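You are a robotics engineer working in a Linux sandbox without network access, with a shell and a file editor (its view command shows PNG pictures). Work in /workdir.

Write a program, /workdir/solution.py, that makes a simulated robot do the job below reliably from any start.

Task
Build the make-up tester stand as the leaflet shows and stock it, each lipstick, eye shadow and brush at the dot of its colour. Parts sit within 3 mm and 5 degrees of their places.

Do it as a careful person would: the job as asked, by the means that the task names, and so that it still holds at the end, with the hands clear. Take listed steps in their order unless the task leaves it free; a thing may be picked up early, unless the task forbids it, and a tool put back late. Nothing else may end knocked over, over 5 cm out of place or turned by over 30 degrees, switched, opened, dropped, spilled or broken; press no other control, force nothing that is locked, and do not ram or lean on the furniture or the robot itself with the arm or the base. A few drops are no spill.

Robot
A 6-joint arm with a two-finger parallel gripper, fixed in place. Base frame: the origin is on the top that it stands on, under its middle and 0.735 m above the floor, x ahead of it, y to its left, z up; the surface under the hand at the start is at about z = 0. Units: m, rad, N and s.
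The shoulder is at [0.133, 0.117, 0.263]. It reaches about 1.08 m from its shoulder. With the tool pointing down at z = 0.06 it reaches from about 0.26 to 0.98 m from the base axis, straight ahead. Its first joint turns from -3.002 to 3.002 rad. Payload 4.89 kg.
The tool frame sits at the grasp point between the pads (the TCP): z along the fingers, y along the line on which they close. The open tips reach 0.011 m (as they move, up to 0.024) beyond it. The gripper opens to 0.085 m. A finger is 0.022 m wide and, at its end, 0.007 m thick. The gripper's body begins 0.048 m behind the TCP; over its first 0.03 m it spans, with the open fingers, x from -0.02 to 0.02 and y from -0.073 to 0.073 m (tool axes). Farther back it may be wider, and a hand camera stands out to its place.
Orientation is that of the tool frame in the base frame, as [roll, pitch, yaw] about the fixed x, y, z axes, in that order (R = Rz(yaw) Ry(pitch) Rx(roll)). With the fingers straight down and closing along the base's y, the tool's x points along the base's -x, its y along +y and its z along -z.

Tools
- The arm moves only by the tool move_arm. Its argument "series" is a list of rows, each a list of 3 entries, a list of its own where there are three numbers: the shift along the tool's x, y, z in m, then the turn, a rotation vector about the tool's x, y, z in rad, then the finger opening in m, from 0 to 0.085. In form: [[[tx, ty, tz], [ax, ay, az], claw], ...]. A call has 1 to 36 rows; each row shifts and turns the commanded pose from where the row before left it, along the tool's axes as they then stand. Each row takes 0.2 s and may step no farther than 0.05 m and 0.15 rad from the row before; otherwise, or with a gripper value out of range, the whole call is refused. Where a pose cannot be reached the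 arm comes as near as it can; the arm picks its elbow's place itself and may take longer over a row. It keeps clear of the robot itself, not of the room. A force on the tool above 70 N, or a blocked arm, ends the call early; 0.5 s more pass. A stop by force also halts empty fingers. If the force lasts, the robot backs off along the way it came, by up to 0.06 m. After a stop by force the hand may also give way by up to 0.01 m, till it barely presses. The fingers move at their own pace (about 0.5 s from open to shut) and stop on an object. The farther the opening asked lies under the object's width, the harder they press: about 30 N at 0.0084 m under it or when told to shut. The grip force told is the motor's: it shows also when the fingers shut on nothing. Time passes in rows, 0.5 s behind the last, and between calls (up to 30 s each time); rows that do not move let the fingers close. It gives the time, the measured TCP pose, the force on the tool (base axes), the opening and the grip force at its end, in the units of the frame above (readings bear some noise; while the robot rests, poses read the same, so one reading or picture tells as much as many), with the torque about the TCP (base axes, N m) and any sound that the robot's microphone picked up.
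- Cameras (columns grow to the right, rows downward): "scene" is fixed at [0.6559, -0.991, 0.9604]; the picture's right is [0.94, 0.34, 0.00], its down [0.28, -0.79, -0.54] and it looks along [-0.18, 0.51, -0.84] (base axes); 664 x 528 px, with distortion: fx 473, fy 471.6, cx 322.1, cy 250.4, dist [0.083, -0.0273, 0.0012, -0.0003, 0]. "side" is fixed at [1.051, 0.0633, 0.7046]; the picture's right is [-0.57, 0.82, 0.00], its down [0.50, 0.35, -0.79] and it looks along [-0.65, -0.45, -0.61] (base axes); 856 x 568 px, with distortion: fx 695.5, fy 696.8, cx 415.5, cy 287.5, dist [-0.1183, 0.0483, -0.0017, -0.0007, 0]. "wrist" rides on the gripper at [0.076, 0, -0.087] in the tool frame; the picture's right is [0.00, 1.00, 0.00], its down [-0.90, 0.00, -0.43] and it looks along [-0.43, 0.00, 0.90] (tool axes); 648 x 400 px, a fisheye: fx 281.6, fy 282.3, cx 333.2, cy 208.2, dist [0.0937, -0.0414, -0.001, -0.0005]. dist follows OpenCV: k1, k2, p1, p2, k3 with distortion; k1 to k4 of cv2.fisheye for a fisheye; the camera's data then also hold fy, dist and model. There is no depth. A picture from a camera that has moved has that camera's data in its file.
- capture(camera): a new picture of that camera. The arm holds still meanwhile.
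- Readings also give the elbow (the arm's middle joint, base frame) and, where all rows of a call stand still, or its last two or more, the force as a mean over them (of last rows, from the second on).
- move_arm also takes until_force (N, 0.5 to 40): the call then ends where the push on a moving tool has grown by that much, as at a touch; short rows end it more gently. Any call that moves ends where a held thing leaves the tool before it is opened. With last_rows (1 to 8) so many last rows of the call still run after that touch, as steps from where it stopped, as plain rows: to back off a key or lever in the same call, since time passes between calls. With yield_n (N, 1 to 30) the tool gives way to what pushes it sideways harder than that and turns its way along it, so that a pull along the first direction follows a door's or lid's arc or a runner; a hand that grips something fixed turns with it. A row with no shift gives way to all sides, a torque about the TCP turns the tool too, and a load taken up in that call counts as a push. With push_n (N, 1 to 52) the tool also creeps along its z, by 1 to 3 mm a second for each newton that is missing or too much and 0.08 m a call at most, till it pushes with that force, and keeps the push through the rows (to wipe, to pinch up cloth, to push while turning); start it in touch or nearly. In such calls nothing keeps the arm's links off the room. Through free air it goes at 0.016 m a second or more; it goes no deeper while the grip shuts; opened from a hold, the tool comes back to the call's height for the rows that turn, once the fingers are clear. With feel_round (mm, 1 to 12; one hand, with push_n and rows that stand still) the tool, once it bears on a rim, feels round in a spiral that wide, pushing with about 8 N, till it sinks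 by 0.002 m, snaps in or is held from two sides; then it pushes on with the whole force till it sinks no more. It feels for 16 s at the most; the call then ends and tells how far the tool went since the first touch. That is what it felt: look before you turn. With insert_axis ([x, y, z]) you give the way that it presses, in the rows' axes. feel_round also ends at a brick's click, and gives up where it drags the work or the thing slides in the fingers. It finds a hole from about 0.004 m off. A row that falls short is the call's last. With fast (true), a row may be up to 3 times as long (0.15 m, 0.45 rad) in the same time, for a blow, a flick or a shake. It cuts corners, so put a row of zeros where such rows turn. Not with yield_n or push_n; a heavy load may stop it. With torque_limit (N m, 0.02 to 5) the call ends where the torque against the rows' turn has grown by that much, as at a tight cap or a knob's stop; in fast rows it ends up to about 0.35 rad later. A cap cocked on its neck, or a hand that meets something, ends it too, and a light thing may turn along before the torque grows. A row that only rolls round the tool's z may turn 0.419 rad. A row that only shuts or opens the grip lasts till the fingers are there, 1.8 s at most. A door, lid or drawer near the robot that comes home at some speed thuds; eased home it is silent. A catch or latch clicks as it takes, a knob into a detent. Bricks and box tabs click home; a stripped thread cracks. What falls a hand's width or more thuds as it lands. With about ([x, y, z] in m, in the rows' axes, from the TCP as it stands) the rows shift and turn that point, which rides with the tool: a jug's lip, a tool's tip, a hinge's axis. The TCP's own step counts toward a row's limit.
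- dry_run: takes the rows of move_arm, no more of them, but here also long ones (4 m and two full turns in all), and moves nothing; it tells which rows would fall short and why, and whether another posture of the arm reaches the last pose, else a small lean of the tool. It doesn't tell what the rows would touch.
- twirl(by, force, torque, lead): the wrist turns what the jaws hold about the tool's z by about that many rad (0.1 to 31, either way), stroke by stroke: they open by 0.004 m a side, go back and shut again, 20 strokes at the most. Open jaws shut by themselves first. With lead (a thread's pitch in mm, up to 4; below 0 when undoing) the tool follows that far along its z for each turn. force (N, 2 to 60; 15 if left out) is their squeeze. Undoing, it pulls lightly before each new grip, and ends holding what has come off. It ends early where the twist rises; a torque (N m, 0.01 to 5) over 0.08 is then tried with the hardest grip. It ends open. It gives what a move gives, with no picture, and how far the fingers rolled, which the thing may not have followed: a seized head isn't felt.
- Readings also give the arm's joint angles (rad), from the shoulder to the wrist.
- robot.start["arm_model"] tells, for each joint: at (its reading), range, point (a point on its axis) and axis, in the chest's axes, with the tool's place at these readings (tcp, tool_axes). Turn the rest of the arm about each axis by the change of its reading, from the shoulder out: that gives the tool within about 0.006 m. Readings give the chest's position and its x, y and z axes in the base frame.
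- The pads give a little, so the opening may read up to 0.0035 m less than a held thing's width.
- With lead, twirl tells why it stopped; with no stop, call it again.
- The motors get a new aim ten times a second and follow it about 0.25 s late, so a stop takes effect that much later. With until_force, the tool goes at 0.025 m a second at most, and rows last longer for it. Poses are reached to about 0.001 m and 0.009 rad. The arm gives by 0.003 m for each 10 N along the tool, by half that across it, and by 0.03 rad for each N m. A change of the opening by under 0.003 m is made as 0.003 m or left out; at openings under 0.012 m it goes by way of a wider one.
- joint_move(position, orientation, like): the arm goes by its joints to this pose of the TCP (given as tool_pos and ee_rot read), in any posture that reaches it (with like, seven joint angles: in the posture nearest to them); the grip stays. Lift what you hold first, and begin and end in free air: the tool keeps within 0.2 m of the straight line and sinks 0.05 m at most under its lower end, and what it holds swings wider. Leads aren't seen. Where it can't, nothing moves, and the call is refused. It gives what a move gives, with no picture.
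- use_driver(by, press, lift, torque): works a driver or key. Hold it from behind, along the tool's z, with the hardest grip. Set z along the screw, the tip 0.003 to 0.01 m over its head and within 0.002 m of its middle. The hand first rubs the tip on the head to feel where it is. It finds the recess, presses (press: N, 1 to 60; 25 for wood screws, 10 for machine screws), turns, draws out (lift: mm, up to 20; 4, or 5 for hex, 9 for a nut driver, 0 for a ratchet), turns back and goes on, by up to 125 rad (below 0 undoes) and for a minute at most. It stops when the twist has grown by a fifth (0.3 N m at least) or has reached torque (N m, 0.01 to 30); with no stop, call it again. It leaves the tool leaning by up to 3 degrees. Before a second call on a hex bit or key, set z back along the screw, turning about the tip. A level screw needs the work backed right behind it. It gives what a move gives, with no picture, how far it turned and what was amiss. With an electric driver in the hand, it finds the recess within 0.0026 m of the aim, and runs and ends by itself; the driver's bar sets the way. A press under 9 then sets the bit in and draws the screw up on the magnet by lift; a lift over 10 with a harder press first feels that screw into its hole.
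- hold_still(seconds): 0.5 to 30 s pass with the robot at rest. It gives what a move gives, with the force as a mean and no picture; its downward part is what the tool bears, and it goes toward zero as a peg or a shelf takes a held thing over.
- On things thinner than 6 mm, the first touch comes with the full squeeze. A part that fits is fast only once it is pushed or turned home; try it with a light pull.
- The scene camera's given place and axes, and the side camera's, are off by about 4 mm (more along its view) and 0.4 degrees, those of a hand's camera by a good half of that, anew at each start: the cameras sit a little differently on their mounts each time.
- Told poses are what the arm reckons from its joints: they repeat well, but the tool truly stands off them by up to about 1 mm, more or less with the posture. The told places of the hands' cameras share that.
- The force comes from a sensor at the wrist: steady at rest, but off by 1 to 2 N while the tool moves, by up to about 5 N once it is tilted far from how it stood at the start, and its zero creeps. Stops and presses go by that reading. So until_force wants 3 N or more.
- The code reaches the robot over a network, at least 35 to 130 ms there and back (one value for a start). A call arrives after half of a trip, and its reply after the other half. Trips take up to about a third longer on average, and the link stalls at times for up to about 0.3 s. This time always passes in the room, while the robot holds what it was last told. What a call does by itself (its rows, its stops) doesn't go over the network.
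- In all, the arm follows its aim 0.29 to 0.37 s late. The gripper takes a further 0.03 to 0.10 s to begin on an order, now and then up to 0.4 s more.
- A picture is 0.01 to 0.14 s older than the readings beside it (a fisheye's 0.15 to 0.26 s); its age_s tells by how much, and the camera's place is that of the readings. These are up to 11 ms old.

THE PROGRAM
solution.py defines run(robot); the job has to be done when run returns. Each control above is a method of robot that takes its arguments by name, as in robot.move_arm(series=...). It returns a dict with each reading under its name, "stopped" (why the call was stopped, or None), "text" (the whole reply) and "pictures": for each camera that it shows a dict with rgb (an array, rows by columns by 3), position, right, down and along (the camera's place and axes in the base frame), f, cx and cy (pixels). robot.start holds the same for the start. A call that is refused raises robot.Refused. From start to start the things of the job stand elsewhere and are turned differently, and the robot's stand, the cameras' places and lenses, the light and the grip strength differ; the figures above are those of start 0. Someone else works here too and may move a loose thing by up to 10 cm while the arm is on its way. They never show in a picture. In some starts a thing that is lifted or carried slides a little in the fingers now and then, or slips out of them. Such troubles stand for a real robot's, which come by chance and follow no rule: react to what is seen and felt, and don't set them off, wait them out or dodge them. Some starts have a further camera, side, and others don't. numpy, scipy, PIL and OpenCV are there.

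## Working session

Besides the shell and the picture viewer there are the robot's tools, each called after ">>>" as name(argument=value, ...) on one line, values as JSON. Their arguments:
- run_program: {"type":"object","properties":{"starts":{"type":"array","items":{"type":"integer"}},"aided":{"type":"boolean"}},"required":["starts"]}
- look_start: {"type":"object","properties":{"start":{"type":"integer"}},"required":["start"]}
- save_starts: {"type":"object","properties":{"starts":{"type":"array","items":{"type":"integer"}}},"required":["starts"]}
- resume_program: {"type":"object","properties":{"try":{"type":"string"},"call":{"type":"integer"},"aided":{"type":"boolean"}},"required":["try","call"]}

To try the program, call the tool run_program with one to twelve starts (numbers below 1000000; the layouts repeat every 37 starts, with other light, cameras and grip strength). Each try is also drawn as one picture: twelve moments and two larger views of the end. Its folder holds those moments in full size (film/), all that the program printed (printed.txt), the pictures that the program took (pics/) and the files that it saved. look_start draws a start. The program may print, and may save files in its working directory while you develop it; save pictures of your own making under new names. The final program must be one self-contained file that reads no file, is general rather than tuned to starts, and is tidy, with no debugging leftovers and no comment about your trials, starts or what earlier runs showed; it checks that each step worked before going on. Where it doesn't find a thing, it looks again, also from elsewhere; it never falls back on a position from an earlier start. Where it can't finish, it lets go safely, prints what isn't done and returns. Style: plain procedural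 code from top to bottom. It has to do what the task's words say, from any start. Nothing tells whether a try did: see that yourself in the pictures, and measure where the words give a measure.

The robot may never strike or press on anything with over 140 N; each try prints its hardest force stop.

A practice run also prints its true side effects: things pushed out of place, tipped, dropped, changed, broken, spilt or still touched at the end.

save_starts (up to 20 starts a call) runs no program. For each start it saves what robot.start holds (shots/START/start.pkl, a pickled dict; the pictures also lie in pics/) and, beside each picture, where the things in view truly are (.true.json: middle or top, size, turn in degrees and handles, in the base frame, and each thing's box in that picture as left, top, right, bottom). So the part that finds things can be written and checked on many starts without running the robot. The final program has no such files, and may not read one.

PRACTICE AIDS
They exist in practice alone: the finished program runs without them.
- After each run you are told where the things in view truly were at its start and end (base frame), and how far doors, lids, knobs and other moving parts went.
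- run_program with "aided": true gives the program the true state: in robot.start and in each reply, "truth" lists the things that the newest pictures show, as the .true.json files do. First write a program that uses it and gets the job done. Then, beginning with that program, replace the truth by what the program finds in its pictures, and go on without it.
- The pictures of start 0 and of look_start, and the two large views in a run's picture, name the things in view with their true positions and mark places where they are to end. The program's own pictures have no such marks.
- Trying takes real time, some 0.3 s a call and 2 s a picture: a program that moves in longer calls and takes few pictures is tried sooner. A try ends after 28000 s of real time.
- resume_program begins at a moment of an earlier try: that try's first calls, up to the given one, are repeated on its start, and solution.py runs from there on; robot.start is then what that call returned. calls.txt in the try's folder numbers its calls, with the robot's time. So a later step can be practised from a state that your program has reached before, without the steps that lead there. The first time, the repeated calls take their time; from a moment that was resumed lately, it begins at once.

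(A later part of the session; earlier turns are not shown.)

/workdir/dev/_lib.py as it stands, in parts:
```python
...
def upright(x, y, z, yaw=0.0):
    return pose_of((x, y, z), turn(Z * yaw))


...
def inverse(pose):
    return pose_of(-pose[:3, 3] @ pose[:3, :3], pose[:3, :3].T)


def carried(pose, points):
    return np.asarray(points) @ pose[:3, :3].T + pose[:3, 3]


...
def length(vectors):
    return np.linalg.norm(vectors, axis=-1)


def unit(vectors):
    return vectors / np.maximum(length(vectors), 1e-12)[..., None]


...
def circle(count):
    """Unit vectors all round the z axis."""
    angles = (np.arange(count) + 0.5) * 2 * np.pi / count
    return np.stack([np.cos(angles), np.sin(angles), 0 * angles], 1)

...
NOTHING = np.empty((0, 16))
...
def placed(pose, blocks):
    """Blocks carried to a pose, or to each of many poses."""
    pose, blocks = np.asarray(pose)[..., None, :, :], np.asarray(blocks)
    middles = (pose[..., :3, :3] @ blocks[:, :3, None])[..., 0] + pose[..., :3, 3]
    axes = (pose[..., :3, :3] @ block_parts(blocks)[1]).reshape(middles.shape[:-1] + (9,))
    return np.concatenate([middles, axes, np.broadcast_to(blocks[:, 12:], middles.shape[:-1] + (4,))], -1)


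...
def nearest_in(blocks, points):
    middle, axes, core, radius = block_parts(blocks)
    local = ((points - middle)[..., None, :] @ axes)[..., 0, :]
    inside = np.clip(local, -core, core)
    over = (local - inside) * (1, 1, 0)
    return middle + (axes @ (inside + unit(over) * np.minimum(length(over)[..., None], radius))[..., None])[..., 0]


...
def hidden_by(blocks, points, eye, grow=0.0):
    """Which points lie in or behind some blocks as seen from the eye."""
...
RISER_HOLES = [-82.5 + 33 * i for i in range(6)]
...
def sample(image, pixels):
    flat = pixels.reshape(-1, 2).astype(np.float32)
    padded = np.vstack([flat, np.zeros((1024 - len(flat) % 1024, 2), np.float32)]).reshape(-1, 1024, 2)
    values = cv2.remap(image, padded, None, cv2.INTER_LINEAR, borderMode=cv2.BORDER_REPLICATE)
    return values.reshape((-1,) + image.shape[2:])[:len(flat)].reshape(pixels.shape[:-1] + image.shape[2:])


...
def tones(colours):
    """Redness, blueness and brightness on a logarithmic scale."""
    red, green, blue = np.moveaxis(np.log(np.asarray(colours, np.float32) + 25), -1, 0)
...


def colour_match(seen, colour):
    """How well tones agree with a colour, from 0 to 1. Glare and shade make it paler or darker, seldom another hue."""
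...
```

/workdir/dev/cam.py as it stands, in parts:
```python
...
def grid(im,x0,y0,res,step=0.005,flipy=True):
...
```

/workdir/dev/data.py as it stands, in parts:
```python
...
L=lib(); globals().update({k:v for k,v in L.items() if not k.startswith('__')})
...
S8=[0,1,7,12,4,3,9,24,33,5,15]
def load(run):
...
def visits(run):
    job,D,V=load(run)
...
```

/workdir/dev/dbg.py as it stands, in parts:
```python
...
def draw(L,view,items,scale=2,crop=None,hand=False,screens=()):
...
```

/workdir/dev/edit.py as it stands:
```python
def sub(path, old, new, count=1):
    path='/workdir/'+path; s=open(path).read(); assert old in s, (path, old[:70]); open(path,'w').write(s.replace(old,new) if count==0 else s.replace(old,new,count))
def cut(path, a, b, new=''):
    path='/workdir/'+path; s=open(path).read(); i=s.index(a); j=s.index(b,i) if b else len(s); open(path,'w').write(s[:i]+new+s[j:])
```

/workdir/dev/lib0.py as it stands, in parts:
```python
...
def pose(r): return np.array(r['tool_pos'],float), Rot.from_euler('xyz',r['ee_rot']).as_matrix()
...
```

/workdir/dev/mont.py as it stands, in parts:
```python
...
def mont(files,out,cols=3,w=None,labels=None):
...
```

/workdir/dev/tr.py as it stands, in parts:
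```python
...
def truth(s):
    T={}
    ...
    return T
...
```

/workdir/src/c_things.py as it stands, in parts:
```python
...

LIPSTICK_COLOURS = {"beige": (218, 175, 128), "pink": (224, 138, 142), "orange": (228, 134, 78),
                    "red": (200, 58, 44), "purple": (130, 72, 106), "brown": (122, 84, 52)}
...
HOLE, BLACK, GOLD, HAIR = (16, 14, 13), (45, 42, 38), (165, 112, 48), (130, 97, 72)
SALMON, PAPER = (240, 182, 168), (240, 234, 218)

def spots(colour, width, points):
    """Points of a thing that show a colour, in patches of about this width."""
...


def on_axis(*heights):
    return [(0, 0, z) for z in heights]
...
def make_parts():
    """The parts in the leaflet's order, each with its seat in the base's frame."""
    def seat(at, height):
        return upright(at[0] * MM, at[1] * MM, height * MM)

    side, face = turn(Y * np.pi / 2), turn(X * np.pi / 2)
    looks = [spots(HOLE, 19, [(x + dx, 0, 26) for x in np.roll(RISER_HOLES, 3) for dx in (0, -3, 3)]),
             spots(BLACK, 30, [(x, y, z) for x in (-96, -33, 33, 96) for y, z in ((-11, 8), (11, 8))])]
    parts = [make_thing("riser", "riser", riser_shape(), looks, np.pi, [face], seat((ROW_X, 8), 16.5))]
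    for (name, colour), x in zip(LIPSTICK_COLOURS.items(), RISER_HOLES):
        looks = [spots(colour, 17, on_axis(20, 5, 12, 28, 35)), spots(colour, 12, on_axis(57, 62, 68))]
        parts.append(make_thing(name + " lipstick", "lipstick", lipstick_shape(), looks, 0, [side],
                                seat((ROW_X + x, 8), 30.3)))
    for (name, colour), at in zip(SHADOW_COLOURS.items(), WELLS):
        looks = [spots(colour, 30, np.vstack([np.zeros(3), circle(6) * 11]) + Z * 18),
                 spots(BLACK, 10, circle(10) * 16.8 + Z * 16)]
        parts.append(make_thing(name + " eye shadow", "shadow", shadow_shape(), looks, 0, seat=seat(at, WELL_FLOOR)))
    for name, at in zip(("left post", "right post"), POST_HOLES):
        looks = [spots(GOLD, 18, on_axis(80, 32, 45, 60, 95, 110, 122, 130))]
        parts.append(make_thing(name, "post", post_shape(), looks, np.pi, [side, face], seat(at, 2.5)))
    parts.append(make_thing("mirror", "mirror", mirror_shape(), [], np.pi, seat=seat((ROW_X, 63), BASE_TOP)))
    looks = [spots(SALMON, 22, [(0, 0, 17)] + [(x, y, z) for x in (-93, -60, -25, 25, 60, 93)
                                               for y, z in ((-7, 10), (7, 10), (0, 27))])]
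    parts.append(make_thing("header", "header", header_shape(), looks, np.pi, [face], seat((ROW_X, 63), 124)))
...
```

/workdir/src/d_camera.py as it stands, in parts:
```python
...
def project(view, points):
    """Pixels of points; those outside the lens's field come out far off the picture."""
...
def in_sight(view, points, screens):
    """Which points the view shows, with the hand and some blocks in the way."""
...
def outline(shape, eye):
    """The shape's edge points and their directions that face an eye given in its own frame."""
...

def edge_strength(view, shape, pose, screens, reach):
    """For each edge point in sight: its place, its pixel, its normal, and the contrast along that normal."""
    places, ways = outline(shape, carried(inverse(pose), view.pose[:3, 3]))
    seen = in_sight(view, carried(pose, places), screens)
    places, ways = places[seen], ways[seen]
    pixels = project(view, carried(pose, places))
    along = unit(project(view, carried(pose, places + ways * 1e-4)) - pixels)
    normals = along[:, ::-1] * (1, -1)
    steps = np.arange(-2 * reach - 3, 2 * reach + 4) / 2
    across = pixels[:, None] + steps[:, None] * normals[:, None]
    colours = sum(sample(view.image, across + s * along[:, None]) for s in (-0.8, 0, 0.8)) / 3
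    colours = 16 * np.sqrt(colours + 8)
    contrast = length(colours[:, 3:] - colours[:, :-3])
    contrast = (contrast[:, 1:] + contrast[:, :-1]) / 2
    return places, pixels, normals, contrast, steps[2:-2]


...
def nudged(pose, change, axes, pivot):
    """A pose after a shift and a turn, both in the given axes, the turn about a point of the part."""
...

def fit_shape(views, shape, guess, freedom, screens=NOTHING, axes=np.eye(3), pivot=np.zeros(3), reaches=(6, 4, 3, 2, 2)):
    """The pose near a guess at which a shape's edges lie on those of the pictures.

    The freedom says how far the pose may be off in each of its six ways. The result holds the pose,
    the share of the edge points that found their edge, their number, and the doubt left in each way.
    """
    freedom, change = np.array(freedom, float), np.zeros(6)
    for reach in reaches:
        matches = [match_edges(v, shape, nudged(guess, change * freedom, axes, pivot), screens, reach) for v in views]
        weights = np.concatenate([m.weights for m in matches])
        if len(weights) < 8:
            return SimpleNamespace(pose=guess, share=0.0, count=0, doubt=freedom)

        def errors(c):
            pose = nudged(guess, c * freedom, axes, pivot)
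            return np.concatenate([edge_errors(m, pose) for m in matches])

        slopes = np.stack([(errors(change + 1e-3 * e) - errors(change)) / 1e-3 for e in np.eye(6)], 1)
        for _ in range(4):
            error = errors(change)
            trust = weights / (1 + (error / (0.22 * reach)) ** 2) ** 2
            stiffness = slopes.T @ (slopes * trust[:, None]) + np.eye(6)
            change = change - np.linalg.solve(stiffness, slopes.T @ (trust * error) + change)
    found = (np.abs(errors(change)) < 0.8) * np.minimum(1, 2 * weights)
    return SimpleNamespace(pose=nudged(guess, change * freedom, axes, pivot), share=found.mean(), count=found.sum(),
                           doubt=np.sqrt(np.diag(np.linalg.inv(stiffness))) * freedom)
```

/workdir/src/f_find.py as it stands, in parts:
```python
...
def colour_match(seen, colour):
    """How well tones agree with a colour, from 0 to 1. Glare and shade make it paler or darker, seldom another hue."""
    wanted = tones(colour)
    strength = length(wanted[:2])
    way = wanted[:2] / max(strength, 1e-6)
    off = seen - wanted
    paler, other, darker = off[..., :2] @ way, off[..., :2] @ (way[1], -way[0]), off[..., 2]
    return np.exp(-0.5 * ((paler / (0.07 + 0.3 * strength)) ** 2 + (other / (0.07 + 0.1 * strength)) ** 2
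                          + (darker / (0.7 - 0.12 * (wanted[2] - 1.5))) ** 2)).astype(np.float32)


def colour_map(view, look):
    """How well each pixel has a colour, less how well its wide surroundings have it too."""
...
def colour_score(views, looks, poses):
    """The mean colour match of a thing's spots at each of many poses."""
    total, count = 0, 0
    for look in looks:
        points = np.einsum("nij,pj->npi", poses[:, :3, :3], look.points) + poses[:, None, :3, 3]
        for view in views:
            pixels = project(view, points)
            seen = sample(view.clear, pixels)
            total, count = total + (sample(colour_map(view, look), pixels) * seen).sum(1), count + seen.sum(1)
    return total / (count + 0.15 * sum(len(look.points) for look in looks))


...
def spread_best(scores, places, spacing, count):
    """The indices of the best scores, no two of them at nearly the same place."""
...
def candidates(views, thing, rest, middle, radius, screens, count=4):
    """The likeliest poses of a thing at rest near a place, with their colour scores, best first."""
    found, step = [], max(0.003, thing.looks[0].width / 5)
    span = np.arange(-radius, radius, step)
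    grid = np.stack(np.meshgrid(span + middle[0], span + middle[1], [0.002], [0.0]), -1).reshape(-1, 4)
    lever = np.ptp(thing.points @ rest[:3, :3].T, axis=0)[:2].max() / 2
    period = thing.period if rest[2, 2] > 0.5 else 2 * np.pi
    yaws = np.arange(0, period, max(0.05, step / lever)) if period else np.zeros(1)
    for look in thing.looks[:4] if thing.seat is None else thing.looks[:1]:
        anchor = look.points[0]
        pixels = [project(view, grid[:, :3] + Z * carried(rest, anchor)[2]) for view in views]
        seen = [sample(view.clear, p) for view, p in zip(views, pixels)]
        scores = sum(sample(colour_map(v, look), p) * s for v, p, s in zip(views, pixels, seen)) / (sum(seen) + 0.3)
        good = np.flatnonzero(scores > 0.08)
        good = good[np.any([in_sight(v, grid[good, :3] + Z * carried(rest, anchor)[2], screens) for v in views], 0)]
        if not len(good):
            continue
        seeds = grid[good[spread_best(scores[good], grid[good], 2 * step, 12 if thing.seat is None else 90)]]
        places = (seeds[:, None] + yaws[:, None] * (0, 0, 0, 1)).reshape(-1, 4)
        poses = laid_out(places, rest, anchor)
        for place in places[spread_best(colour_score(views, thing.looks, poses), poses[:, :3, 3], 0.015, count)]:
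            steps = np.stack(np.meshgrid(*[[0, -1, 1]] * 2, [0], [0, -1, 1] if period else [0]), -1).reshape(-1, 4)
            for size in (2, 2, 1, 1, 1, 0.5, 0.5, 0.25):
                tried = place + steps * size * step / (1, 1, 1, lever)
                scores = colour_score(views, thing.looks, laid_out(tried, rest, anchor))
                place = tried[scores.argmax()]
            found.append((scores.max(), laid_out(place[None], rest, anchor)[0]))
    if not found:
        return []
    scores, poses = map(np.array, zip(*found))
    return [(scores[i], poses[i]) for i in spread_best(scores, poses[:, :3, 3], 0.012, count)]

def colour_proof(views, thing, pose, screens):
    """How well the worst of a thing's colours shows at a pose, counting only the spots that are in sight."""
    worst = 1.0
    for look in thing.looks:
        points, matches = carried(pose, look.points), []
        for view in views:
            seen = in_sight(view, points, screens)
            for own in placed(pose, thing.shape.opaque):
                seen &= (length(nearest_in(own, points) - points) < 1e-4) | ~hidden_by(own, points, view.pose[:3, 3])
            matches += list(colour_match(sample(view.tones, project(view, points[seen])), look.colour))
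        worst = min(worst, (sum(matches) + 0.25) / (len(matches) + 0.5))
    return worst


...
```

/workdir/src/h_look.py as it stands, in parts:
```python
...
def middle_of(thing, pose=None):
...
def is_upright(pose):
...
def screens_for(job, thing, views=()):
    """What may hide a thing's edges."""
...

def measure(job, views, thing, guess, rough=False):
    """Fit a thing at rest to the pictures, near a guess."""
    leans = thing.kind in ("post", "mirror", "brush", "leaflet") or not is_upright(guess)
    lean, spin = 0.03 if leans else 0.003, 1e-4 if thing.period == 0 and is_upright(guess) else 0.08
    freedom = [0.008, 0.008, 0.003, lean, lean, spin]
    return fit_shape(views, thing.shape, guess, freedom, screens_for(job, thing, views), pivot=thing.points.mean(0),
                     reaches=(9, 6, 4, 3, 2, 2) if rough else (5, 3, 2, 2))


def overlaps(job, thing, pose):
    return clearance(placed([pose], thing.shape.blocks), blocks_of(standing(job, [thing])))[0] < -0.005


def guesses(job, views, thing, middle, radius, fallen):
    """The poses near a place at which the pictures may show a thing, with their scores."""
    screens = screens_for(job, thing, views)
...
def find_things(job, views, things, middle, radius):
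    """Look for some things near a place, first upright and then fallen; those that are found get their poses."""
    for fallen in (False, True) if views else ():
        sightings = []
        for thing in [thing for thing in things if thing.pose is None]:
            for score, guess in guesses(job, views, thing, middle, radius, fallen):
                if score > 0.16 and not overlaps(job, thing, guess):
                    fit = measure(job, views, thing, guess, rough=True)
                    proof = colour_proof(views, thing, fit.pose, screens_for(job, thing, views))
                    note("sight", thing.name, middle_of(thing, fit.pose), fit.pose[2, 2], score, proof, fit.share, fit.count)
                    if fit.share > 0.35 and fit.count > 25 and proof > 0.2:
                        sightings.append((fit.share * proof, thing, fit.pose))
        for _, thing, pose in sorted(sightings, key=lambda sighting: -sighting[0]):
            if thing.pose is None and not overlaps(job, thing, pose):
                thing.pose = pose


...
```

View /workdir/v/a.png

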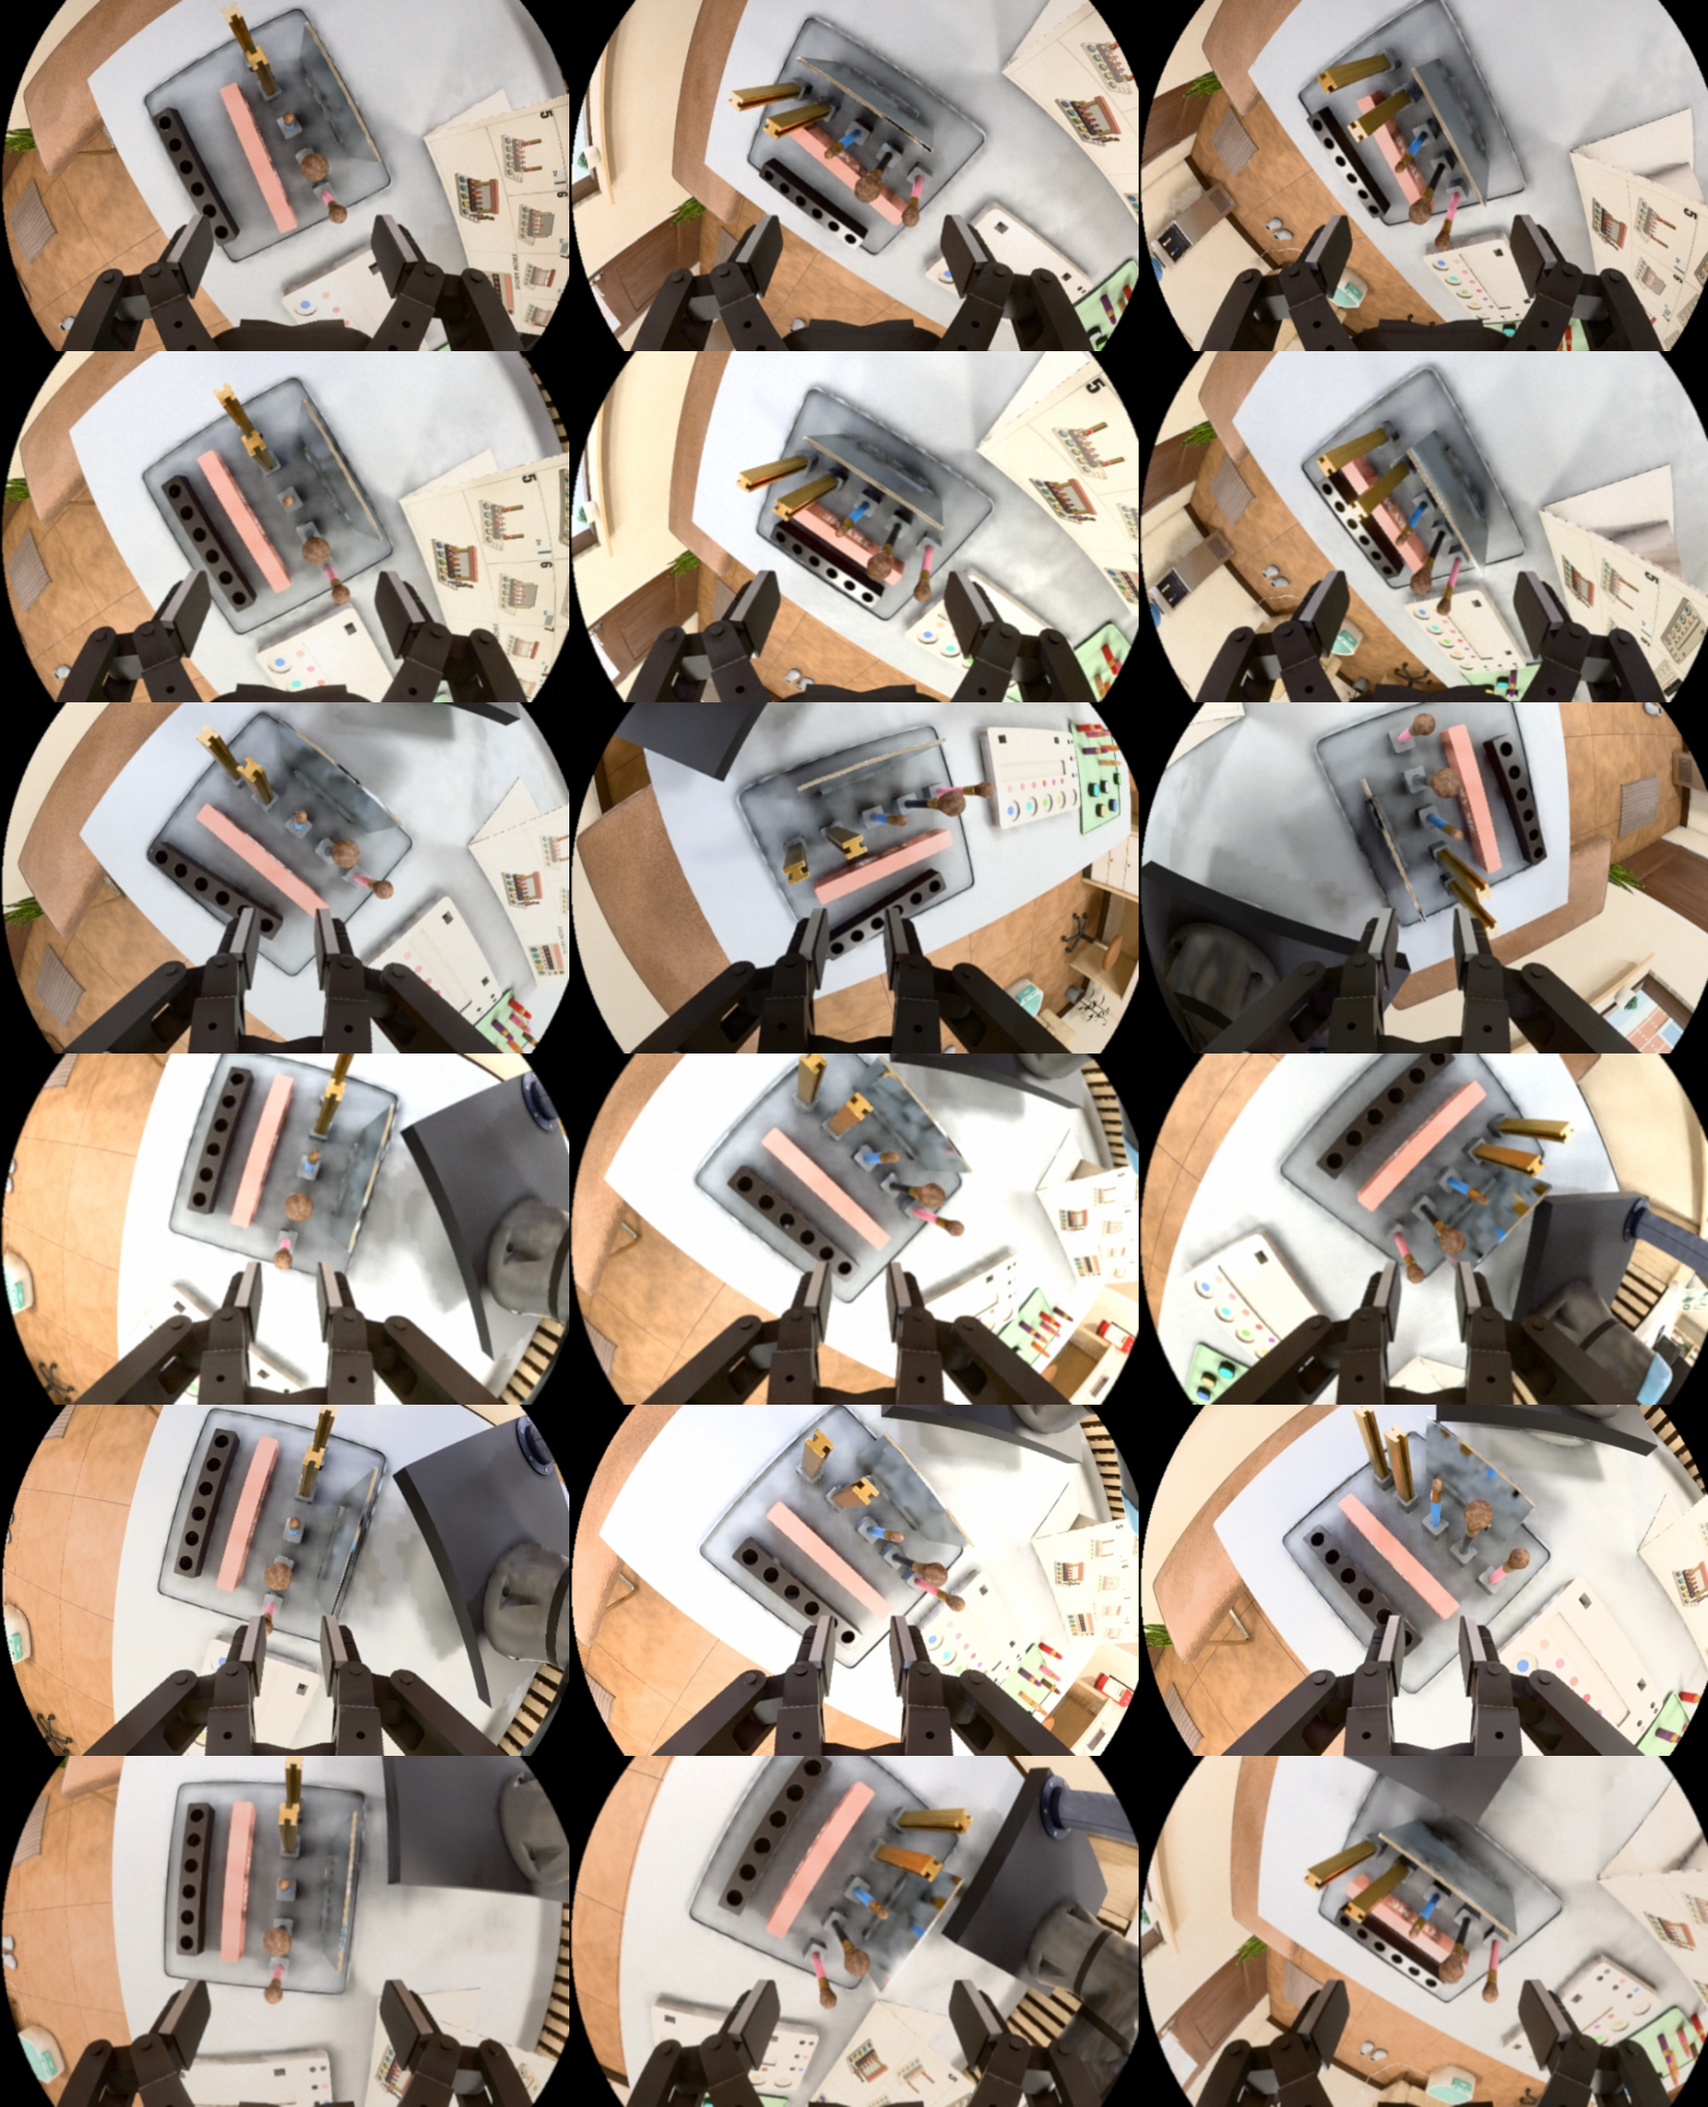

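```bash
cd /workdir/dev; python3 - <<'EOF'
from edit import *
sub('src/d_camera.py','def fit_shape','''def best_nearby(views, shape, guess, screens, pivot, lever, span=0.008):
    """Among the poses near a guess, shifted over the table and turned on it, the one whose edges show best."""
    ticks = np.linspace(-span, span, 15)
    changes = np.stack(np.meshgrid(ticks, ticks, np.clip(ticks[::2], -0.15 * lever, 0.15 * lever)), -1).reshape(-1, 3)
    votes, count = np.zeros(len(changes)), 20
    for view in views:
        reach = int(1.5 * span * view.focal[0] / length(view.pose[:3, 3] - carried(guess, pivot))) + 2
        places, pixels, normals, contrast, steps = edge_strength(view, shape, guess, screens, reach, 120)
        points = carried(guess, places)
        ways = X, Y, np.cross(Z, points - carried(guess, pivot)) / max(lever, 1e-6)
        slopes = np.array([((project(view, points + way * 1e-4) - pixels) * normals).sum(1) / 1e-4 for way in ways])
        merit = np.minimum(contrast, 25 + 0.15 * contrast)
        index = np.clip(np.int32(2 * (changes @ slopes - steps[0]) + 0.5), 0, len(steps) - 1)
        votes, count = votes + merit[np.arange(len(merit)), index].sum(1), count + len(merit)
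    dx, dy, turned = changes[votes.argmax()]
    return votes.max() / count, nudged(guess, np.array([dx, dy, 0, 0, 0, turned / max(lever, 1e-6)]), np.eye(3), pivot)


def fit_shape''')
sub('src/d_camera.py','def edge_strength(view, shape, pose, screens, reach):','def edge_strength(view, shape, pose, screens, reach, most=600):')
sub('src/d_camera.py','''    seen = in_sight(view, carried(pose, places), screens)
''','''    places, ways = (values[::len(places) // most + 1] for values in (places, ways))
    seen = in_sight(view, carried(pose, places), screens)
''')
cut('src/h_look.py','def measure','def overlaps','''def measure(job, views, thing, guess, rough=False):
    """Fit a thing at rest to the pictures, near a guess."""
    screens, pivot = screens_for(job, thing, views), thing.points.mean(0)
    lever = 0 if thing.period == 0 and is_upright(guess) else np.ptp(carried(guess, thing.points), axis=0)[:2].max() / 2
    if rough:
        yaws = np.arange(0, np.pi, np.pi / 10) if 0 < lever < 0.02 else [0]
        starts = [nudged(guess, np.r_[np.zeros(5), yaw], np.eye(3), pivot) for yaw in yaws]
        guess = max((best_nearby(views, thing.shape, start, screens, pivot, lever) for start in starts),
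                    key=lambda option: option[0])[1]
    lean = 0.015 if thing.kind in ("post", "mirror", "brush", "leaflet") or not is_upright(guess) else 0.003
    freedom = [0.008, 0.008, 0.003, lean, lean, 0.08 if lever else 1e-4]
    return fit_shape(views, thing.shape, guess, freedom, screens, pivot=pivot, reaches=(4, 3, 2, 2))


''')
sub('src/c_things.py','spots(BLACK, 10, circle(10) * 16.8 + Z * 16)','spots(BLACK, 3, circle(10) * 16.6 + Z * 16.5)')
sub('src/f_find.py','''        for view in views:
            seen = in_sight(view, points, screens)
''','''        for view in views:
            seen = in_sight(view, points, screens) & (look.width * view.focal[0] > 7 * length(points - view.pose[:3, 3]))
''')
sub('src/f_find.py','''(sum(matches) + 0.25) / (len(matches) + 0.5))''','''(sum(matches) + 0.5) / (len(matches) + 0.5))''')
EOF
cat > t8.py <<'EOF'
from data import *
import multiprocessing as mp
def ref(T,name):
    n={'riser':'lipstick riser'}.get(name,name)
    if n in T: return [np.array(T[n]['centre'][:2])]
    e=np.array(T['eye brush']['centre'][:2]); u=unit(np.array(T['blush brush']['centre'][:2])-e); v=np.array([-u[1],u[0]])
    if 'post' in name: return [e-0.055*u,e-0.105*u]
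    if name=='mirror': return [e+0.06*v]
def one(s):
    job,vs=visits(f'008_start{s}'); T=truth(s); rows=[]; out=[]
    def nn(*a):
        if a[0]=='sight':
            r=ref(T,a[1]); err=-1 if r is None else min(length(a[2][:2]-q) for q in r)*1000
            rows.append((s,a[1],err,*a[3:]))
    L['note']=nn; t0=time.time()
    for place,views in vs: find_things(job,views,job.parts,place,0.24)
    for t in job.parts:
        r=ref(T,t.name)
        if t.pose is None: out.append(t.name+':none')
        elif r is not None:
            err=min(length(middle_of(t)[:2]-q) for q in r)*1000
            if err>2 or not is_upright(t.pose): out.append(f'{t.name}:{err:.1f}'+('' if is_upright(t.pose) else 'F'))
        elif not is_upright(t.pose): out.append(t.name+':F')
    print(s,round(time.time()-t0),out,'z',[round(t.pose[2,3]*1000,1) for t in job.parts if t.pose is not None and t.kind not in('lipstick','shadow')],flush=True)
    return rows,{t.name:t.pose for t in job.things}
if __name__=='__main__':
    R=mp.Pool(2).map(one,S8,1); rows=sum([r[0] for r in R],[]); pickle.dump((rows,{s:r[1] for s,r in zip(S8,R)}),open('/tmp/t8.pkl','wb'))
    for kind in ('riser','lipstick','shadow','post','mirror','header','brush'):
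        A=np.array([r[2:] for r in rows if r[1].endswith(kind)])
        tr=A[(A[:,0]<2.5)&(A[:,1]>0.9)]; fa=A[(A[:,0]>8)]
        print(kind,len(tr),'true score/proof/share/count min',tr[:,2:].min(0).round(2),'med',np.median(tr[:,2:],0).round(2))
        if len(fa): print('   false top',fa[np.argsort(-fa[:,3]*fa[:,4])[:3],1:].round(2).tolist())
EOF
OMP_NUM_THREADS=1 python3 t8.py
```

```text
0 6 ['right post:2.7'] z [np.float64(2.8), np.float64(4.7), np.float64(2.8), np.float64(3.9), np.float64(2.3), np.float64(4.7), np.float64(5.9), np.float64(5.2)]
1 7 ['riser:none', 'beige lipstick:100.4', 'pink lipstick:23.0F', 'orange lipstick:84.3', 'brown lipstick:none', 'grey eye shadow:none', 'right post:2.0', 'mirror:3.0', 'blush brush:2.1'] z [np.float64(4.6), np.float64(4.4), np.float64(3.6), np.float64(1.6), np.float64(1.0), np.float64(4.0), np.float64(4.0)]
7 6 ['riser:none', 'grey eye shadow:none'] z [np.float64(4.3), np.float64(2.1), np.float64(3.9), np.float64(3.1), np.float64(3.7), np.float64(6.0), np.float64(4.3)]
12 6 ['riser:none'] z [np.float64(0.6), np.float64(-0.6), np.float64(4.1), np.float64(3.0), np.float64(3.8), np.float64(6.2), np.float64(5.2)]
4 7 ['riser:0.7F', 'brown lipstick:801.1', 'grey eye shadow:none', 'right post:2.1'] z [np.float64(17.0), np.float64(4.0), np.float64(1.7), np.float64(3.6), np.float64(3.9), np.float64(4.7), np.float64(5.4), np.float64(4.7)]
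3 6 ['riser:1.9F', 'beige lipstick:599.9F', 'eye brush:2.3', 'bronzer brush:none'] z [np.float64(17.7), np.float64(2.6), np.float64(1.9), np.float64(2.3), np.float64(1.6), np.float64(2.8), np.float64(5.9)]
9 6 ['riser:none', 'beige lipstick:68.8', 'orange lipstick:960.2F', 'right post:3.2'] z [np.float64(3.8), np.float64(0.1), np.float64(2.4), np.float64(3.3), np.float64(3.7), np.float64(4.2), np.float64(1.2)]
24 6 ['riser:42.8F', 'beige lipstick:766.1', 'brown lipstick:39.4', 'right post:3.1'] z [np.float64(18.5), np.float64(4.7), np.float64(2.6), np.float64(1.5), np.float64(3.8), np.float64(2.9), np.float64(5.3), np.float64(2.0)]
33 5 ['riser:none', 'beige lipstick:794.5', 'orange lipstick:984.8F', 'brown lipstick:712.5', 'right post:45.0', 'mirror:2.4', 'eye brush:2.1', 'bronzer brush:2.3'] z [np.float64(3.8), np.float64(1.7), np.float64(2.5), np.float64(2.9), np.float64(0.4), np.float64(5.7), np.float64(1.9)]
5 6 ['riser:none', 'grey eye shadow:none', 'mirror:2.1'] z [np.float64(3.7), np.float64(3.7), np.float64(2.8), np.float64(3.2), np.float64(2.5), np.float64(4.6), np.float64(4.9)]
15 5 ['riser:none', 'brown lipstick:2.1', 'green eye shadow:2.3', 'yellow eye shadow:782.3', 'left post:2.1', 'right post:3.2'] z [np.float64(5.3), np.float64(1.2), np.float64(2.9), np.float64(3.3), np.float64(4.4), np.float64(4.8), np.float64(4.3)]
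riser 13 true score/proof/share/count min [1.600e-01 1.000e-02 6.000e-01 5.097e+02] med [2.2000e-01 5.0000e-02 7.6000e-01 6.7603e+02]
   false top [[0.02, 0.19, 0.29, 0.46, 217.64], [1.0, 0.25, 0.2, 0.62, 589.7], [1.0, 0.26, 0.18, 0.66, 626.94]]
lipstick 58 true score/proof/share/count min [1.70e-01 2.50e-01 5.00e-01 1.79e+02] med [  0.54   0.45   0.65 257.78]
   false top [[0.0, 0.37, 0.92, 0.56, 17.41], [-0.0, 0.42, 0.95, 0.51, 76.97], [1.0, 0.64, 0.8, 0.58, 82.63]]
shadow 50 true score/proof/share/count min [  0.17   0.56   0.63 112.  ] med [  0.28   0.86   0.76 278.93]
   false top [[1.0, 0.17, 0.66, 0.36, 52.0], [1.0, 0.2, 0.89, 0.26, 19.94], [1.0, 0.2, 0.5, 0.33, 32.78]]
post 42 true score/proof/share/count min [  0.26   0.24   0.41 199.26] med [  0.36   0.41   0.61 304.43]
   false top [[1.0, 0.18, 0.26, 0.49, 136.96], [1.0, 0.18, 0.26, 0.49, 136.96], [1.0, 0.24, 0.31, 0.39, 154.16]]
mirror 31 true score/proof/share/count min [  0.84   1.     0.43 231.09] med [  0.92   1.     0.54 291.83]
   false top [[1.0, 0.87, 1.0, 0.51, 201.73], [1.0, 0.91, 1.0, 0.38, 203.3], [1.0, 0.88, 1.0, 0.36, 191.79]]
header 27 true score/proof/share/count min [  0.28   0.32   0.25 136.45] med [  0.48   0.72   0.61 297.57]
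brush 33 true score/proof/share/count min [  0.25   0.16   0.42 127.91] med [  0.47   0.54   0.57 274.35]
   false top [[-0.0, 0.29, 1.0, 0.57, 151.97], [1.0, 0.29, 0.34, 0.3, 63.07], [1.0, 0.29, 0.18, 0.57, 169.46]]
```

```bash
cd /workdir/dev; cat > t9.py <<'EOF'
from data import *
import collections
rows,POS=pickle.load(open('/tmp/t8.pkl','rb'))
C=collections.defaultdict(list)
for s in S8:
    job,vs=visits(f'008_start{s}'); T=truth(s)
    for t in job.parts:
        n={'riser':'lipstick riser'}.get(t.name,t.name)
        if n in T and T[n]['tilt']<10 and not (s==24 and 'brown' in n): t.pose=upright(*T[n]['centre'][:2],T[n]['foot_top_z'][0],np.radians(T[n]['yaw']))
        elif n not in T and s!=33: t.pose=POS[s][t.name]
    for t in job.parts:
        if t.pose is None or not t.looks: continue
        views=min(vs,key=lambda v:length(v[0]-t.pose[:3,3]))[1]; scr=screens_for(job,t)
        for k,look in enumerate(t.looks):
            pts=carried(t.pose,look.points); got=[]
            for v in views:
                seen=in_sight(v,pts,scr)
                for own in placed(t.pose,t.shape.opaque): seen&=(length(nearest_in(own,pts)-pts)<1e-4)|~hidden_by(own,pts,v.pose[:3,3])
                got+=list(sample(v.image,project(v,pts[seen])))
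            if got: C[t.name if t.kind!='post' else 'post',k].append((s,np.median(got,0),np.mean(colour_match(tones(np.array(got)),look.colour))))
for (n,k),v in C.items():
    A=np.array([x[1] for x in v]); Tn=tones(A); look=[t for t in job.parts if t.name.endswith(n)][0].looks[k]
    print(f'{n:18s}{k} want {look.colour} med {np.median(A,0).round().astype(int)} tone min {Tn.min(0).round(2)} max {Tn.max(0).round(2)} match min {min(x[2] for x in v):.2f} med {np.median([x[2] for x in v]):.2f}')
EOF
python3 t9.py
```

```text
riser             0 want (16, 14, 13) med [11  3  2] tone min [ 0.16 -0.36  3.35] max [ 0.35 -0.07  3.56] match min 0.00 med 0.05
riser             1 want (45, 42, 38) med [61 50 45] tone min [ 0.06 -0.17  3.93] max [ 0.16 -0.06  4.6 ] match min 0.18 med 0.28
beige lipstick    0 want (218, 175, 128) med [228 184 132] tone min [ 0.15 -0.4   5.19] max [ 0.22 -0.33  5.44] match min 0.73 med 0.94
beige lipstick    1 want (218, 175, 128) med [244 198 170] tone min [ 0.09 -0.27  5.36] max [ 0.22 -0.16  5.52] match min 0.36 med 0.60
pink lipstick     0 want (224, 138, 142) med [242 151 156] tone min [ 0.33 -0.22  5.17] max [ 0.46 -0.13  5.4 ] match min 0.71 med 0.87
pink lipstick     1 want (224, 138, 142) med [247 172 184] tone min [ 0.23 -0.11  5.32] max [ 0.43 -0.06  5.49] match min 0.36 med 0.62
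orange lipstick   0 want (228, 134, 78) med [241 140  98] tone min [ 0.35 -0.78  4.99] max [ 0.53 -0.46  5.29] match min 0.63 med 0.80
orange lipstick   1 want (228, 134, 78) med [251 167 149] tone min [ 0.26 -0.45  5.23] max [ 0.42 -0.23  5.42] match min 0.17 med 0.25
red lipstick      0 want (200, 58, 44) med [203  69  47] tone min [ 0.58 -0.83  4.49] max [ 1.05 -0.55  5.01] match min 0.26 med 0.45
red lipstick      1 want (200, 58, 44) med [243  86  85] tone min [ 0.65 -0.77  4.59] max [ 1.35 -0.32  5.14] match min 0.20 med 0.37
purple lipstick   0 want (130, 72, 106) med [150 102 119] tone min [ 0.19 -0.07  4.85] max [0.39 0.08 5.14] match min 0.28 med 0.49
purple lipstick   1 want (130, 72, 106) med [197  92 167] tone min [0.55 0.12 5.  ] max [0.67 0.2  5.27] match min 0.20 med 0.31
brown lipstick    0 want (122, 84, 52) med [123  95  66] tone min [ 0.11 -0.55  4.53] max [ 0.24 -0.34  5.04] match min 0.31 med 0.59
brown lipstick    1 want (122, 84, 52) med [174 110  82] tone min [ 0.35 -0.6   4.71] max [ 0.44 -0.38  5.17] match min 0.21 med 0.46
blue eye shadow   0 want (136, 176, 238) med [164 197 254] tone min [-0.28  0.27  5.32] max [-0.13  0.44  5.45] match min 0.67 med 0.80
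blue eye shadow   1 want (45, 42, 38) med [137 152 167] tone min [-0.16  0.02  4.97] max [-0.03  0.23  5.39] match min 0.00 med 0.01
teal eye shadow   0 want (110, 232, 228) med [143 254 248] tone min [-0.73  0.18  5.36] max [-0.4   0.35  5.49] match min 0.55 med 0.67
teal eye shadow   1 want (45, 42, 38) med [105 145 128] tone min [-0.36 -0.04  4.65] max [-0.18  0.08  5.1 ] match min 0.00 med 0.00
green eye shadow  0 want (178, 232, 126) med [202 254 153] tone min [-0.31 -0.45  5.31] max [-0.18 -0.28  5.43] match min 0.67 med 0.80
green eye shadow  1 want (45, 42, 38) med [152 173 129] tone min [-0.17 -0.28  5.05] max [-0.06 -0.11  5.39] match min 0.00 med 0.00
yellow eye shadow 0 want (244, 220, 168) med [254 236 187] tone min [ 0.   -0.32  5.42] max [ 0.1  -0.21  5.56] match min 0.60 med 0.89
yellow eye shadow 1 want (45, 42, 38) med [159 149 106] tone min [-0.04 -0.4   4.94] max [ 0.1  -0.2   5.26] match min 0.00 med 0.00
grey eye shadow   0 want (232, 226, 222) med [254 247 242] tone min [ 0.   -0.05  5.5 ] max [0.04 0.   5.63] match min 0.80 med 0.91
grey eye shadow   1 want (45, 42, 38) med [147 147 132] tone min [-0.05 -0.13  4.83] max [ 0.02 -0.05  5.28] match min 0.02 med 0.05
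post              0 want (165, 112, 48) med [110  82  38] tone min [ 0.13 -0.86  4.31] max [ 0.37 -0.39  4.88] match min 0.23 med 0.40
header            0 want (240, 182, 168) med [241 183 169] tone min [ 0.1  -0.23  5.32] max [ 0.29 -0.15  5.53] match min 0.38 med 0.81
eye brush         0 want (72, 114, 165) med [ 58 101 157] tone min [-0.61  0.42  4.69] max [-0.26  0.67  5.16] match min 0.25 med 0.51
eye brush         1 want (130, 97, 72) med [159 118  90] tone min [ 0.21 -0.43  4.88] max [ 0.3  -0.29  5.13] match min 0.52 med 0.76
blush brush       0 want (222, 148, 160) med [207 125 141] tone min [ 0.31 -0.21  5.07] max [ 0.48 -0.09  5.42] match min 0.55 med 0.71
blush brush       1 want (130, 97, 72) med [155 115  90] tone min [ 0.22 -0.42  4.79] max [ 0.29 -0.29  5.16] match min 0.42 med 0.78
bronzer brush     0 want (40, 30, 26) med [39 35 30] tone min [ 0.   -0.18  3.79] max [0.15 0.09 4.43] match min 0.16 med 0.39
bronzer brush     1 want (130, 97, 72) med [154 118  95] tone min [ 0.2  -0.38  4.82] max [ 0.26 -0.27  5.1 ] match min 0.60 med 0.79
```

```bash
cd /workdir/dev; python3 - <<'EOF'
from edit import *
cut('src/c_things.py','LIPSTICK_COLOURS','SALMON, PAPER','''LIPSTICK_COLOURS = {"beige": [(222, 178, 128), (242, 196, 168)], "pink": [(234, 144, 148), (244, 168, 180)],
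                    "orange": [(236, 136, 88), (250, 162, 140)], "red": [(202, 62, 45), (238, 80, 78)],
                    "purple": [(140, 84, 112), (195, 90, 164)], "brown": [(122, 90, 60), (172, 108, 80)]}
SHADOW_COLOURS = {"blue": (150, 186, 246), "teal": (125, 243, 238), "green": (190, 243, 140),
                  "yellow": (248, 228, 178), "grey": (243, 236, 232)}
BRUSH_COLOURS = {"eye": (64, 106, 160), "blush": (214, 134, 150), "bronzer": (40, 33, 29)}
BRUSH_SIZES = {"eye": (9.5, 11, 115), "blush": (11.5, 18, 125), "bronzer": (13, 25, 134)}
HOLE, BLACK, GOLD, HAIR = (11, 5, 4), (45, 42, 38), (140, 98, 43), (148, 110, 85)
''')
sub('src/c_things.py','''    for (name, colour), x in zip(LIPSTICK_COLOURS.items(), RISER_HOLES):
        looks = [spots(colour, 17, on_axis(20, 5, 12, 28, 35)), spots(colour, 12, on_axis(57, 62, 68))]''','''    for (name, (case, stick)), x in zip(LIPSTICK_COLOURS.items(), RISER_HOLES):
        looks = [spots(case, 17, on_axis(20, 5, 12, 28, 35)), spots(stick, 12, on_axis(56, 60, 64, 69))]''')
sub('src/c_things.py','spots(BLACK, 3, circle(10) * 16.6 + Z * 16.5)','spots(BLACK, 3, circle(10) * 17 + Z * 11)')
sub('src/c_things.py','''for dx in (0, -3, 3)]),
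             spots(BLACK, 30, [(x, y, z) for x in (-96, -33, 33, 96) for y, z in ((-11, 8), (11, 8))])]''','''for dx in (0, -3, 3)])]''')
sub('src/f_find.py','''    return np.exp(-0.5 * ((paler / (0.07 + 0.3 * strength)) ** 2 + (other / (0.07 + 0.1 * strength)) ** 2''','''    grain = 0.05 + 5 / np.exp(wanted[2])
    return np.exp(-0.5 * ((paler / (grain + 0.3 * strength)) ** 2 + (other / (grain + 0.1 * strength)) ** 2''')
cut('src/f_find.py','        anchor = look.points[0]','        places = (seeds','''        anchor = look.points[0]
        points = grid[:, :3] + Z * carried(rest, anchor)[2]
        pixels = [project(view, points) for view in views]
        seen = [sample(view.clear, p) for view, p in zip(views, pixels)]
        shown = [sample(colour_map(view, look), p) if period else colour_match(sample(view.tones, p), look.colour)
                 for view, p in zip(views, pixels)]
        scores = (np.array(shown) * seen).sum(0) / (sum(seen) + 0.3)
        good = np.flatnonzero(scores > 0.08)
        good = good[sum(in_sight(view, points[good], screens) * 1 for view in views) >= len(views) / 2]
        if not len(good):
            continue
        if period:
            good = good[spread_best(scores[good], grid[good], 2 * step, 12 if thing.seat is None else 90)]
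        seeds = grid[good]
''')
sub('src/f_find.py','''        if period:
            good = good[spread_best(scores[good], grid[good], 2 * step, 12 if thing.seat is None else 90)]
        seeds = grid[good]
        places = (seeds[:, None]''','''        if period:
            good = good[spread_best(scores[good], grid[good], 2 * step, 12 if thing.seat is None else 90)]
        places = (grid[good, None]''')
sub('src/d_camera.py','''    return SimpleNamespace(pose=nudged(guess, change * freedom, axes, pivot), share=found.mean(), count=found.sum(),
''','''    pose = nudged(guess, change * freedom, axes, pivot)
    whole = sum(min(600, len(outline(shape, carried(inverse(pose), view.pose[:3, 3]))[0])) for view in views)
    return SimpleNamespace(pose=pose, share=found.mean(), support=found.sum() / whole,
''')
sub('src/d_camera.py','share=0.0, count=0,','share=0.0, support=0.0,')
sub('src/d_camera.py','''    the share of the edge points that found their edge, their number, and the doubt left in each way.''','''    the share of the edge points in sight that found their edge, their share of all (the support),
    and the doubt left in each way.''')
sub('src/d_camera.py',"whole = sum(min(600, len(outline(shape, carried(inverse(pose), view.pose[:3, 3]))[0])) for view in views)","whole = sum(len(outline(shape, carried(inverse(pose), view.pose[:3, 3]))[0]) for view in views)")
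sub('src/d_camera.py','reach, most=600):','reach, most=10 ** 4):')
sub('src/h_look.py','fit.share, fit.count)','fit.share, fit.support)')
sub('src/h_look.py','if fit.share > 0.35 and fit.count > 25 and proof > 0.2:','if fit.share > 0.4 and fit.support > 0.25 and proof > 0.25:')
sub('src/h_look.py','sightings.append((fit.share * proof,','sightings.append((fit.support * fit.share * proof,')
sub('src/h_look.py','if score > 0.16 and','if score > 0.12 and')
sub('dev/t8.py',"[round(t.pose[2,3]*1000,1)","[int(round(t.pose[2,3]*1000))")
EOF
OMP_NUM_THREADS=1 python3 t8.py
```

```text
1 6 ['pink lipstick:2.4F', 'grey eye shadow:none', 'mirror:3.0', 'blush brush:2.1'] z [3, 5, 4, 4, 2, 1, 4, 4]
0 7 ['right post:2.7'] z [3, 5, 3, 4, 2, 5, 6, 5]
7 6 [] z [2, 4, 2, 4, 3, 3, 4, 4]
12 7 [] z [4, 1, -1, 4, 3, 4, 6, 5]
4 6 ['right post:2.1', 'bronzer brush:9.9'] z [4, 4, 2, 4, 4, 5, 5, 2]
3 7 ['eye brush:2.3'] z [4, 4, 4, 2, 2, 3, 6, 3]
9 6 ['right post:2.8'] z [2, 4, 5, 2, 3, 4, 6, 3]
24 7 ['brown lipstick:39.5', 'right post:3.1'] z [4, 5, 3, 1, 4, 3, 5, 2]
33 7 ['mirror:2.4', 'bronzer brush:2.2'] z [3, 4, 4, 2, 3, 4, 6, 2]
5 7 ['mirror:2.1'] z [2, 3, 4, 3, 3, 3, 5, 5]
15 7 ['riser:2.6', 'brown lipstick:2.5', 'green eye shadow:2.3', 'left post:2.1', 'right post:3.9'] z [3, 5, 0, 3, 3, 3, 5, 4]
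riser 10 true score/proof/share/count min [0.6  0.67 0.59 0.59] med [0.73 0.82 0.74 0.7 ]
   false top [[1.0, 0.6, 0.77, 0.66, 0.65], [1.0, 0.67, 0.84, 0.6, 0.47], [1.0, 0.62, 0.76, 0.66, 0.66]]
lipstick 64 true score/proof/share/count min [0.35 0.36 0.49 0.44] med [0.6  0.76 0.65 0.65]
   false top [[1.0, 0.62, 0.8, 0.58, 0.19], [1.0, 0.53, 0.64, 0.72, 0.46], [1.0, 0.49, 0.59, 0.67, 0.67]]
shadow 54 true score/proof/share/count min [0.18 0.66 0.63 0.41] med [0.31 0.91 0.76 0.73]
   false top [[1.0, 0.26, 0.81, 0.16, 0.16], [1.0, 0.23, 0.93, 0.13, 0.1], [1.0, 0.2, 0.94, 0.13, 0.11]]
post 42 true score/proof/share/count min [0.28 0.31 0.33 0.33] med [0.45 0.52 0.62 0.63]
   false top [[1.0, 0.37, 0.4, 0.43, 0.36], [1.0, 0.37, 0.4, 0.43, 0.36], [1.0, 0.24, 0.28, 0.4, 0.4]]
mirror 31 true score/proof/share/count min [0.84 1.   0.43 0.43] med [0.92 1.   0.54 0.54]
   false top [[1.0, 0.87, 1.0, 0.51, 0.52], [1.0, 0.91, 1.0, 0.38, 0.38], [1.0, 0.88, 1.0, 0.36, 0.36]]
header 27 true score/proof/share/count min [0.28 0.33 0.25 0.25] med [0.48 0.72 0.61 0.59]
brush 32 true score/proof/share/count min [0.29 0.28 0.44 0.44] med [0.46 0.64 0.58 0.58]
   false top [[1.0, 0.33, 0.34, 0.57, 0.57], [1.0, 0.28, 0.34, 0.35, 0.22], [1.0, 0.31, 0.36, 0.29, 0.13]]
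```

```bash
cd /workdir/dev; python3 - <<'EOF'
import pickle,numpy as np
rows,POS=pickle.load(open('/tmp/t8.pkl','rb'))
for r in rows:
    if (r[0]==1 and 'grey' in r[1]) or (r[0]==4 and 'bronzer' in r[1]) or (r[0]==15 and 'riser' in r[1]): print(r[0],r[1],np.round(r[2:],2))
EOF
cat > t10.py <<'EOF'
from data import *
rows,POS=pickle.load(open('/tmp/t8.pkl','rb'))
ims=[]
for s,k in ((1,1),(4,0),(15,0)):
    job,vs=visits(f'008_start{s}')
    for t in job.things: t.pose=POS[s][t.name]
    for v in vs[k][1]:
        im=draw(L,v,[(t.shape,t.pose) for t in job.parts if t.pose is not None and length(t.pose[:3,3]-vs[k][0])<0.25],2,crop=(600,560),screens=NOTHING); ims.append(im)
mont(ims,'/workdir/v/a.png',3)
EOF
python3 t10.py
```

```text
1 grey eye shadow [6.3117e+02 1.0000e+00 2.2000e-01 8.5000e-01 1.0000e-01 9.0000e-02]
1 grey eye shadow [6.2594e+02 1.0000e+00 2.2000e-01 7.8000e-01 1.5000e-01 1.3000e-01]
1 grey eye shadow [6.2249e+02 1.0000e+00 2.0000e-01 8.6000e-01 3.0000e-02 3.0000e-02]
1 grey eye shadow [1.7982e+02 1.0000e+00 2.2000e-01 9.0000e-01 4.0000e-02 4.0000e-02]
1 grey eye shadow [1.7054e+02 1.0000e+00 2.1000e-01 8.9000e-01 1.0000e-01 9.0000e-02]
1 grey eye shadow [1.48e+02 1.00e+00 2.10e-01 8.30e-01 1.00e-01 1.00e-01]
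1 grey eye shadow [1.9631e+02 1.0000e+00 2.0000e-01 9.4000e-01 1.3000e-01 1.1000e-01]
4 bronzer brush [9.93 1.   0.33 0.34 0.57 0.57]
4 bronzer brush [109.62   1.     0.21   0.27   0.3    0.3 ]
4 bronzer brush [1.1192e+02 1.0000e+00 1.8000e-01 7.0000e-02 5.0000e-01 5.0000e-01]
4 bronzer brush [48.19  1.    0.17  0.18  0.29  0.29]
15 riser [2.65 1.   0.58 0.53 0.68 0.68]
15 riser [33.95  1.    0.5   0.46  0.54  0.54]
15 riser [31.94  1.    0.47  0.43  0.54  0.54]
15 riser [99.94  1.    0.38  0.35  0.38  0.32]
```

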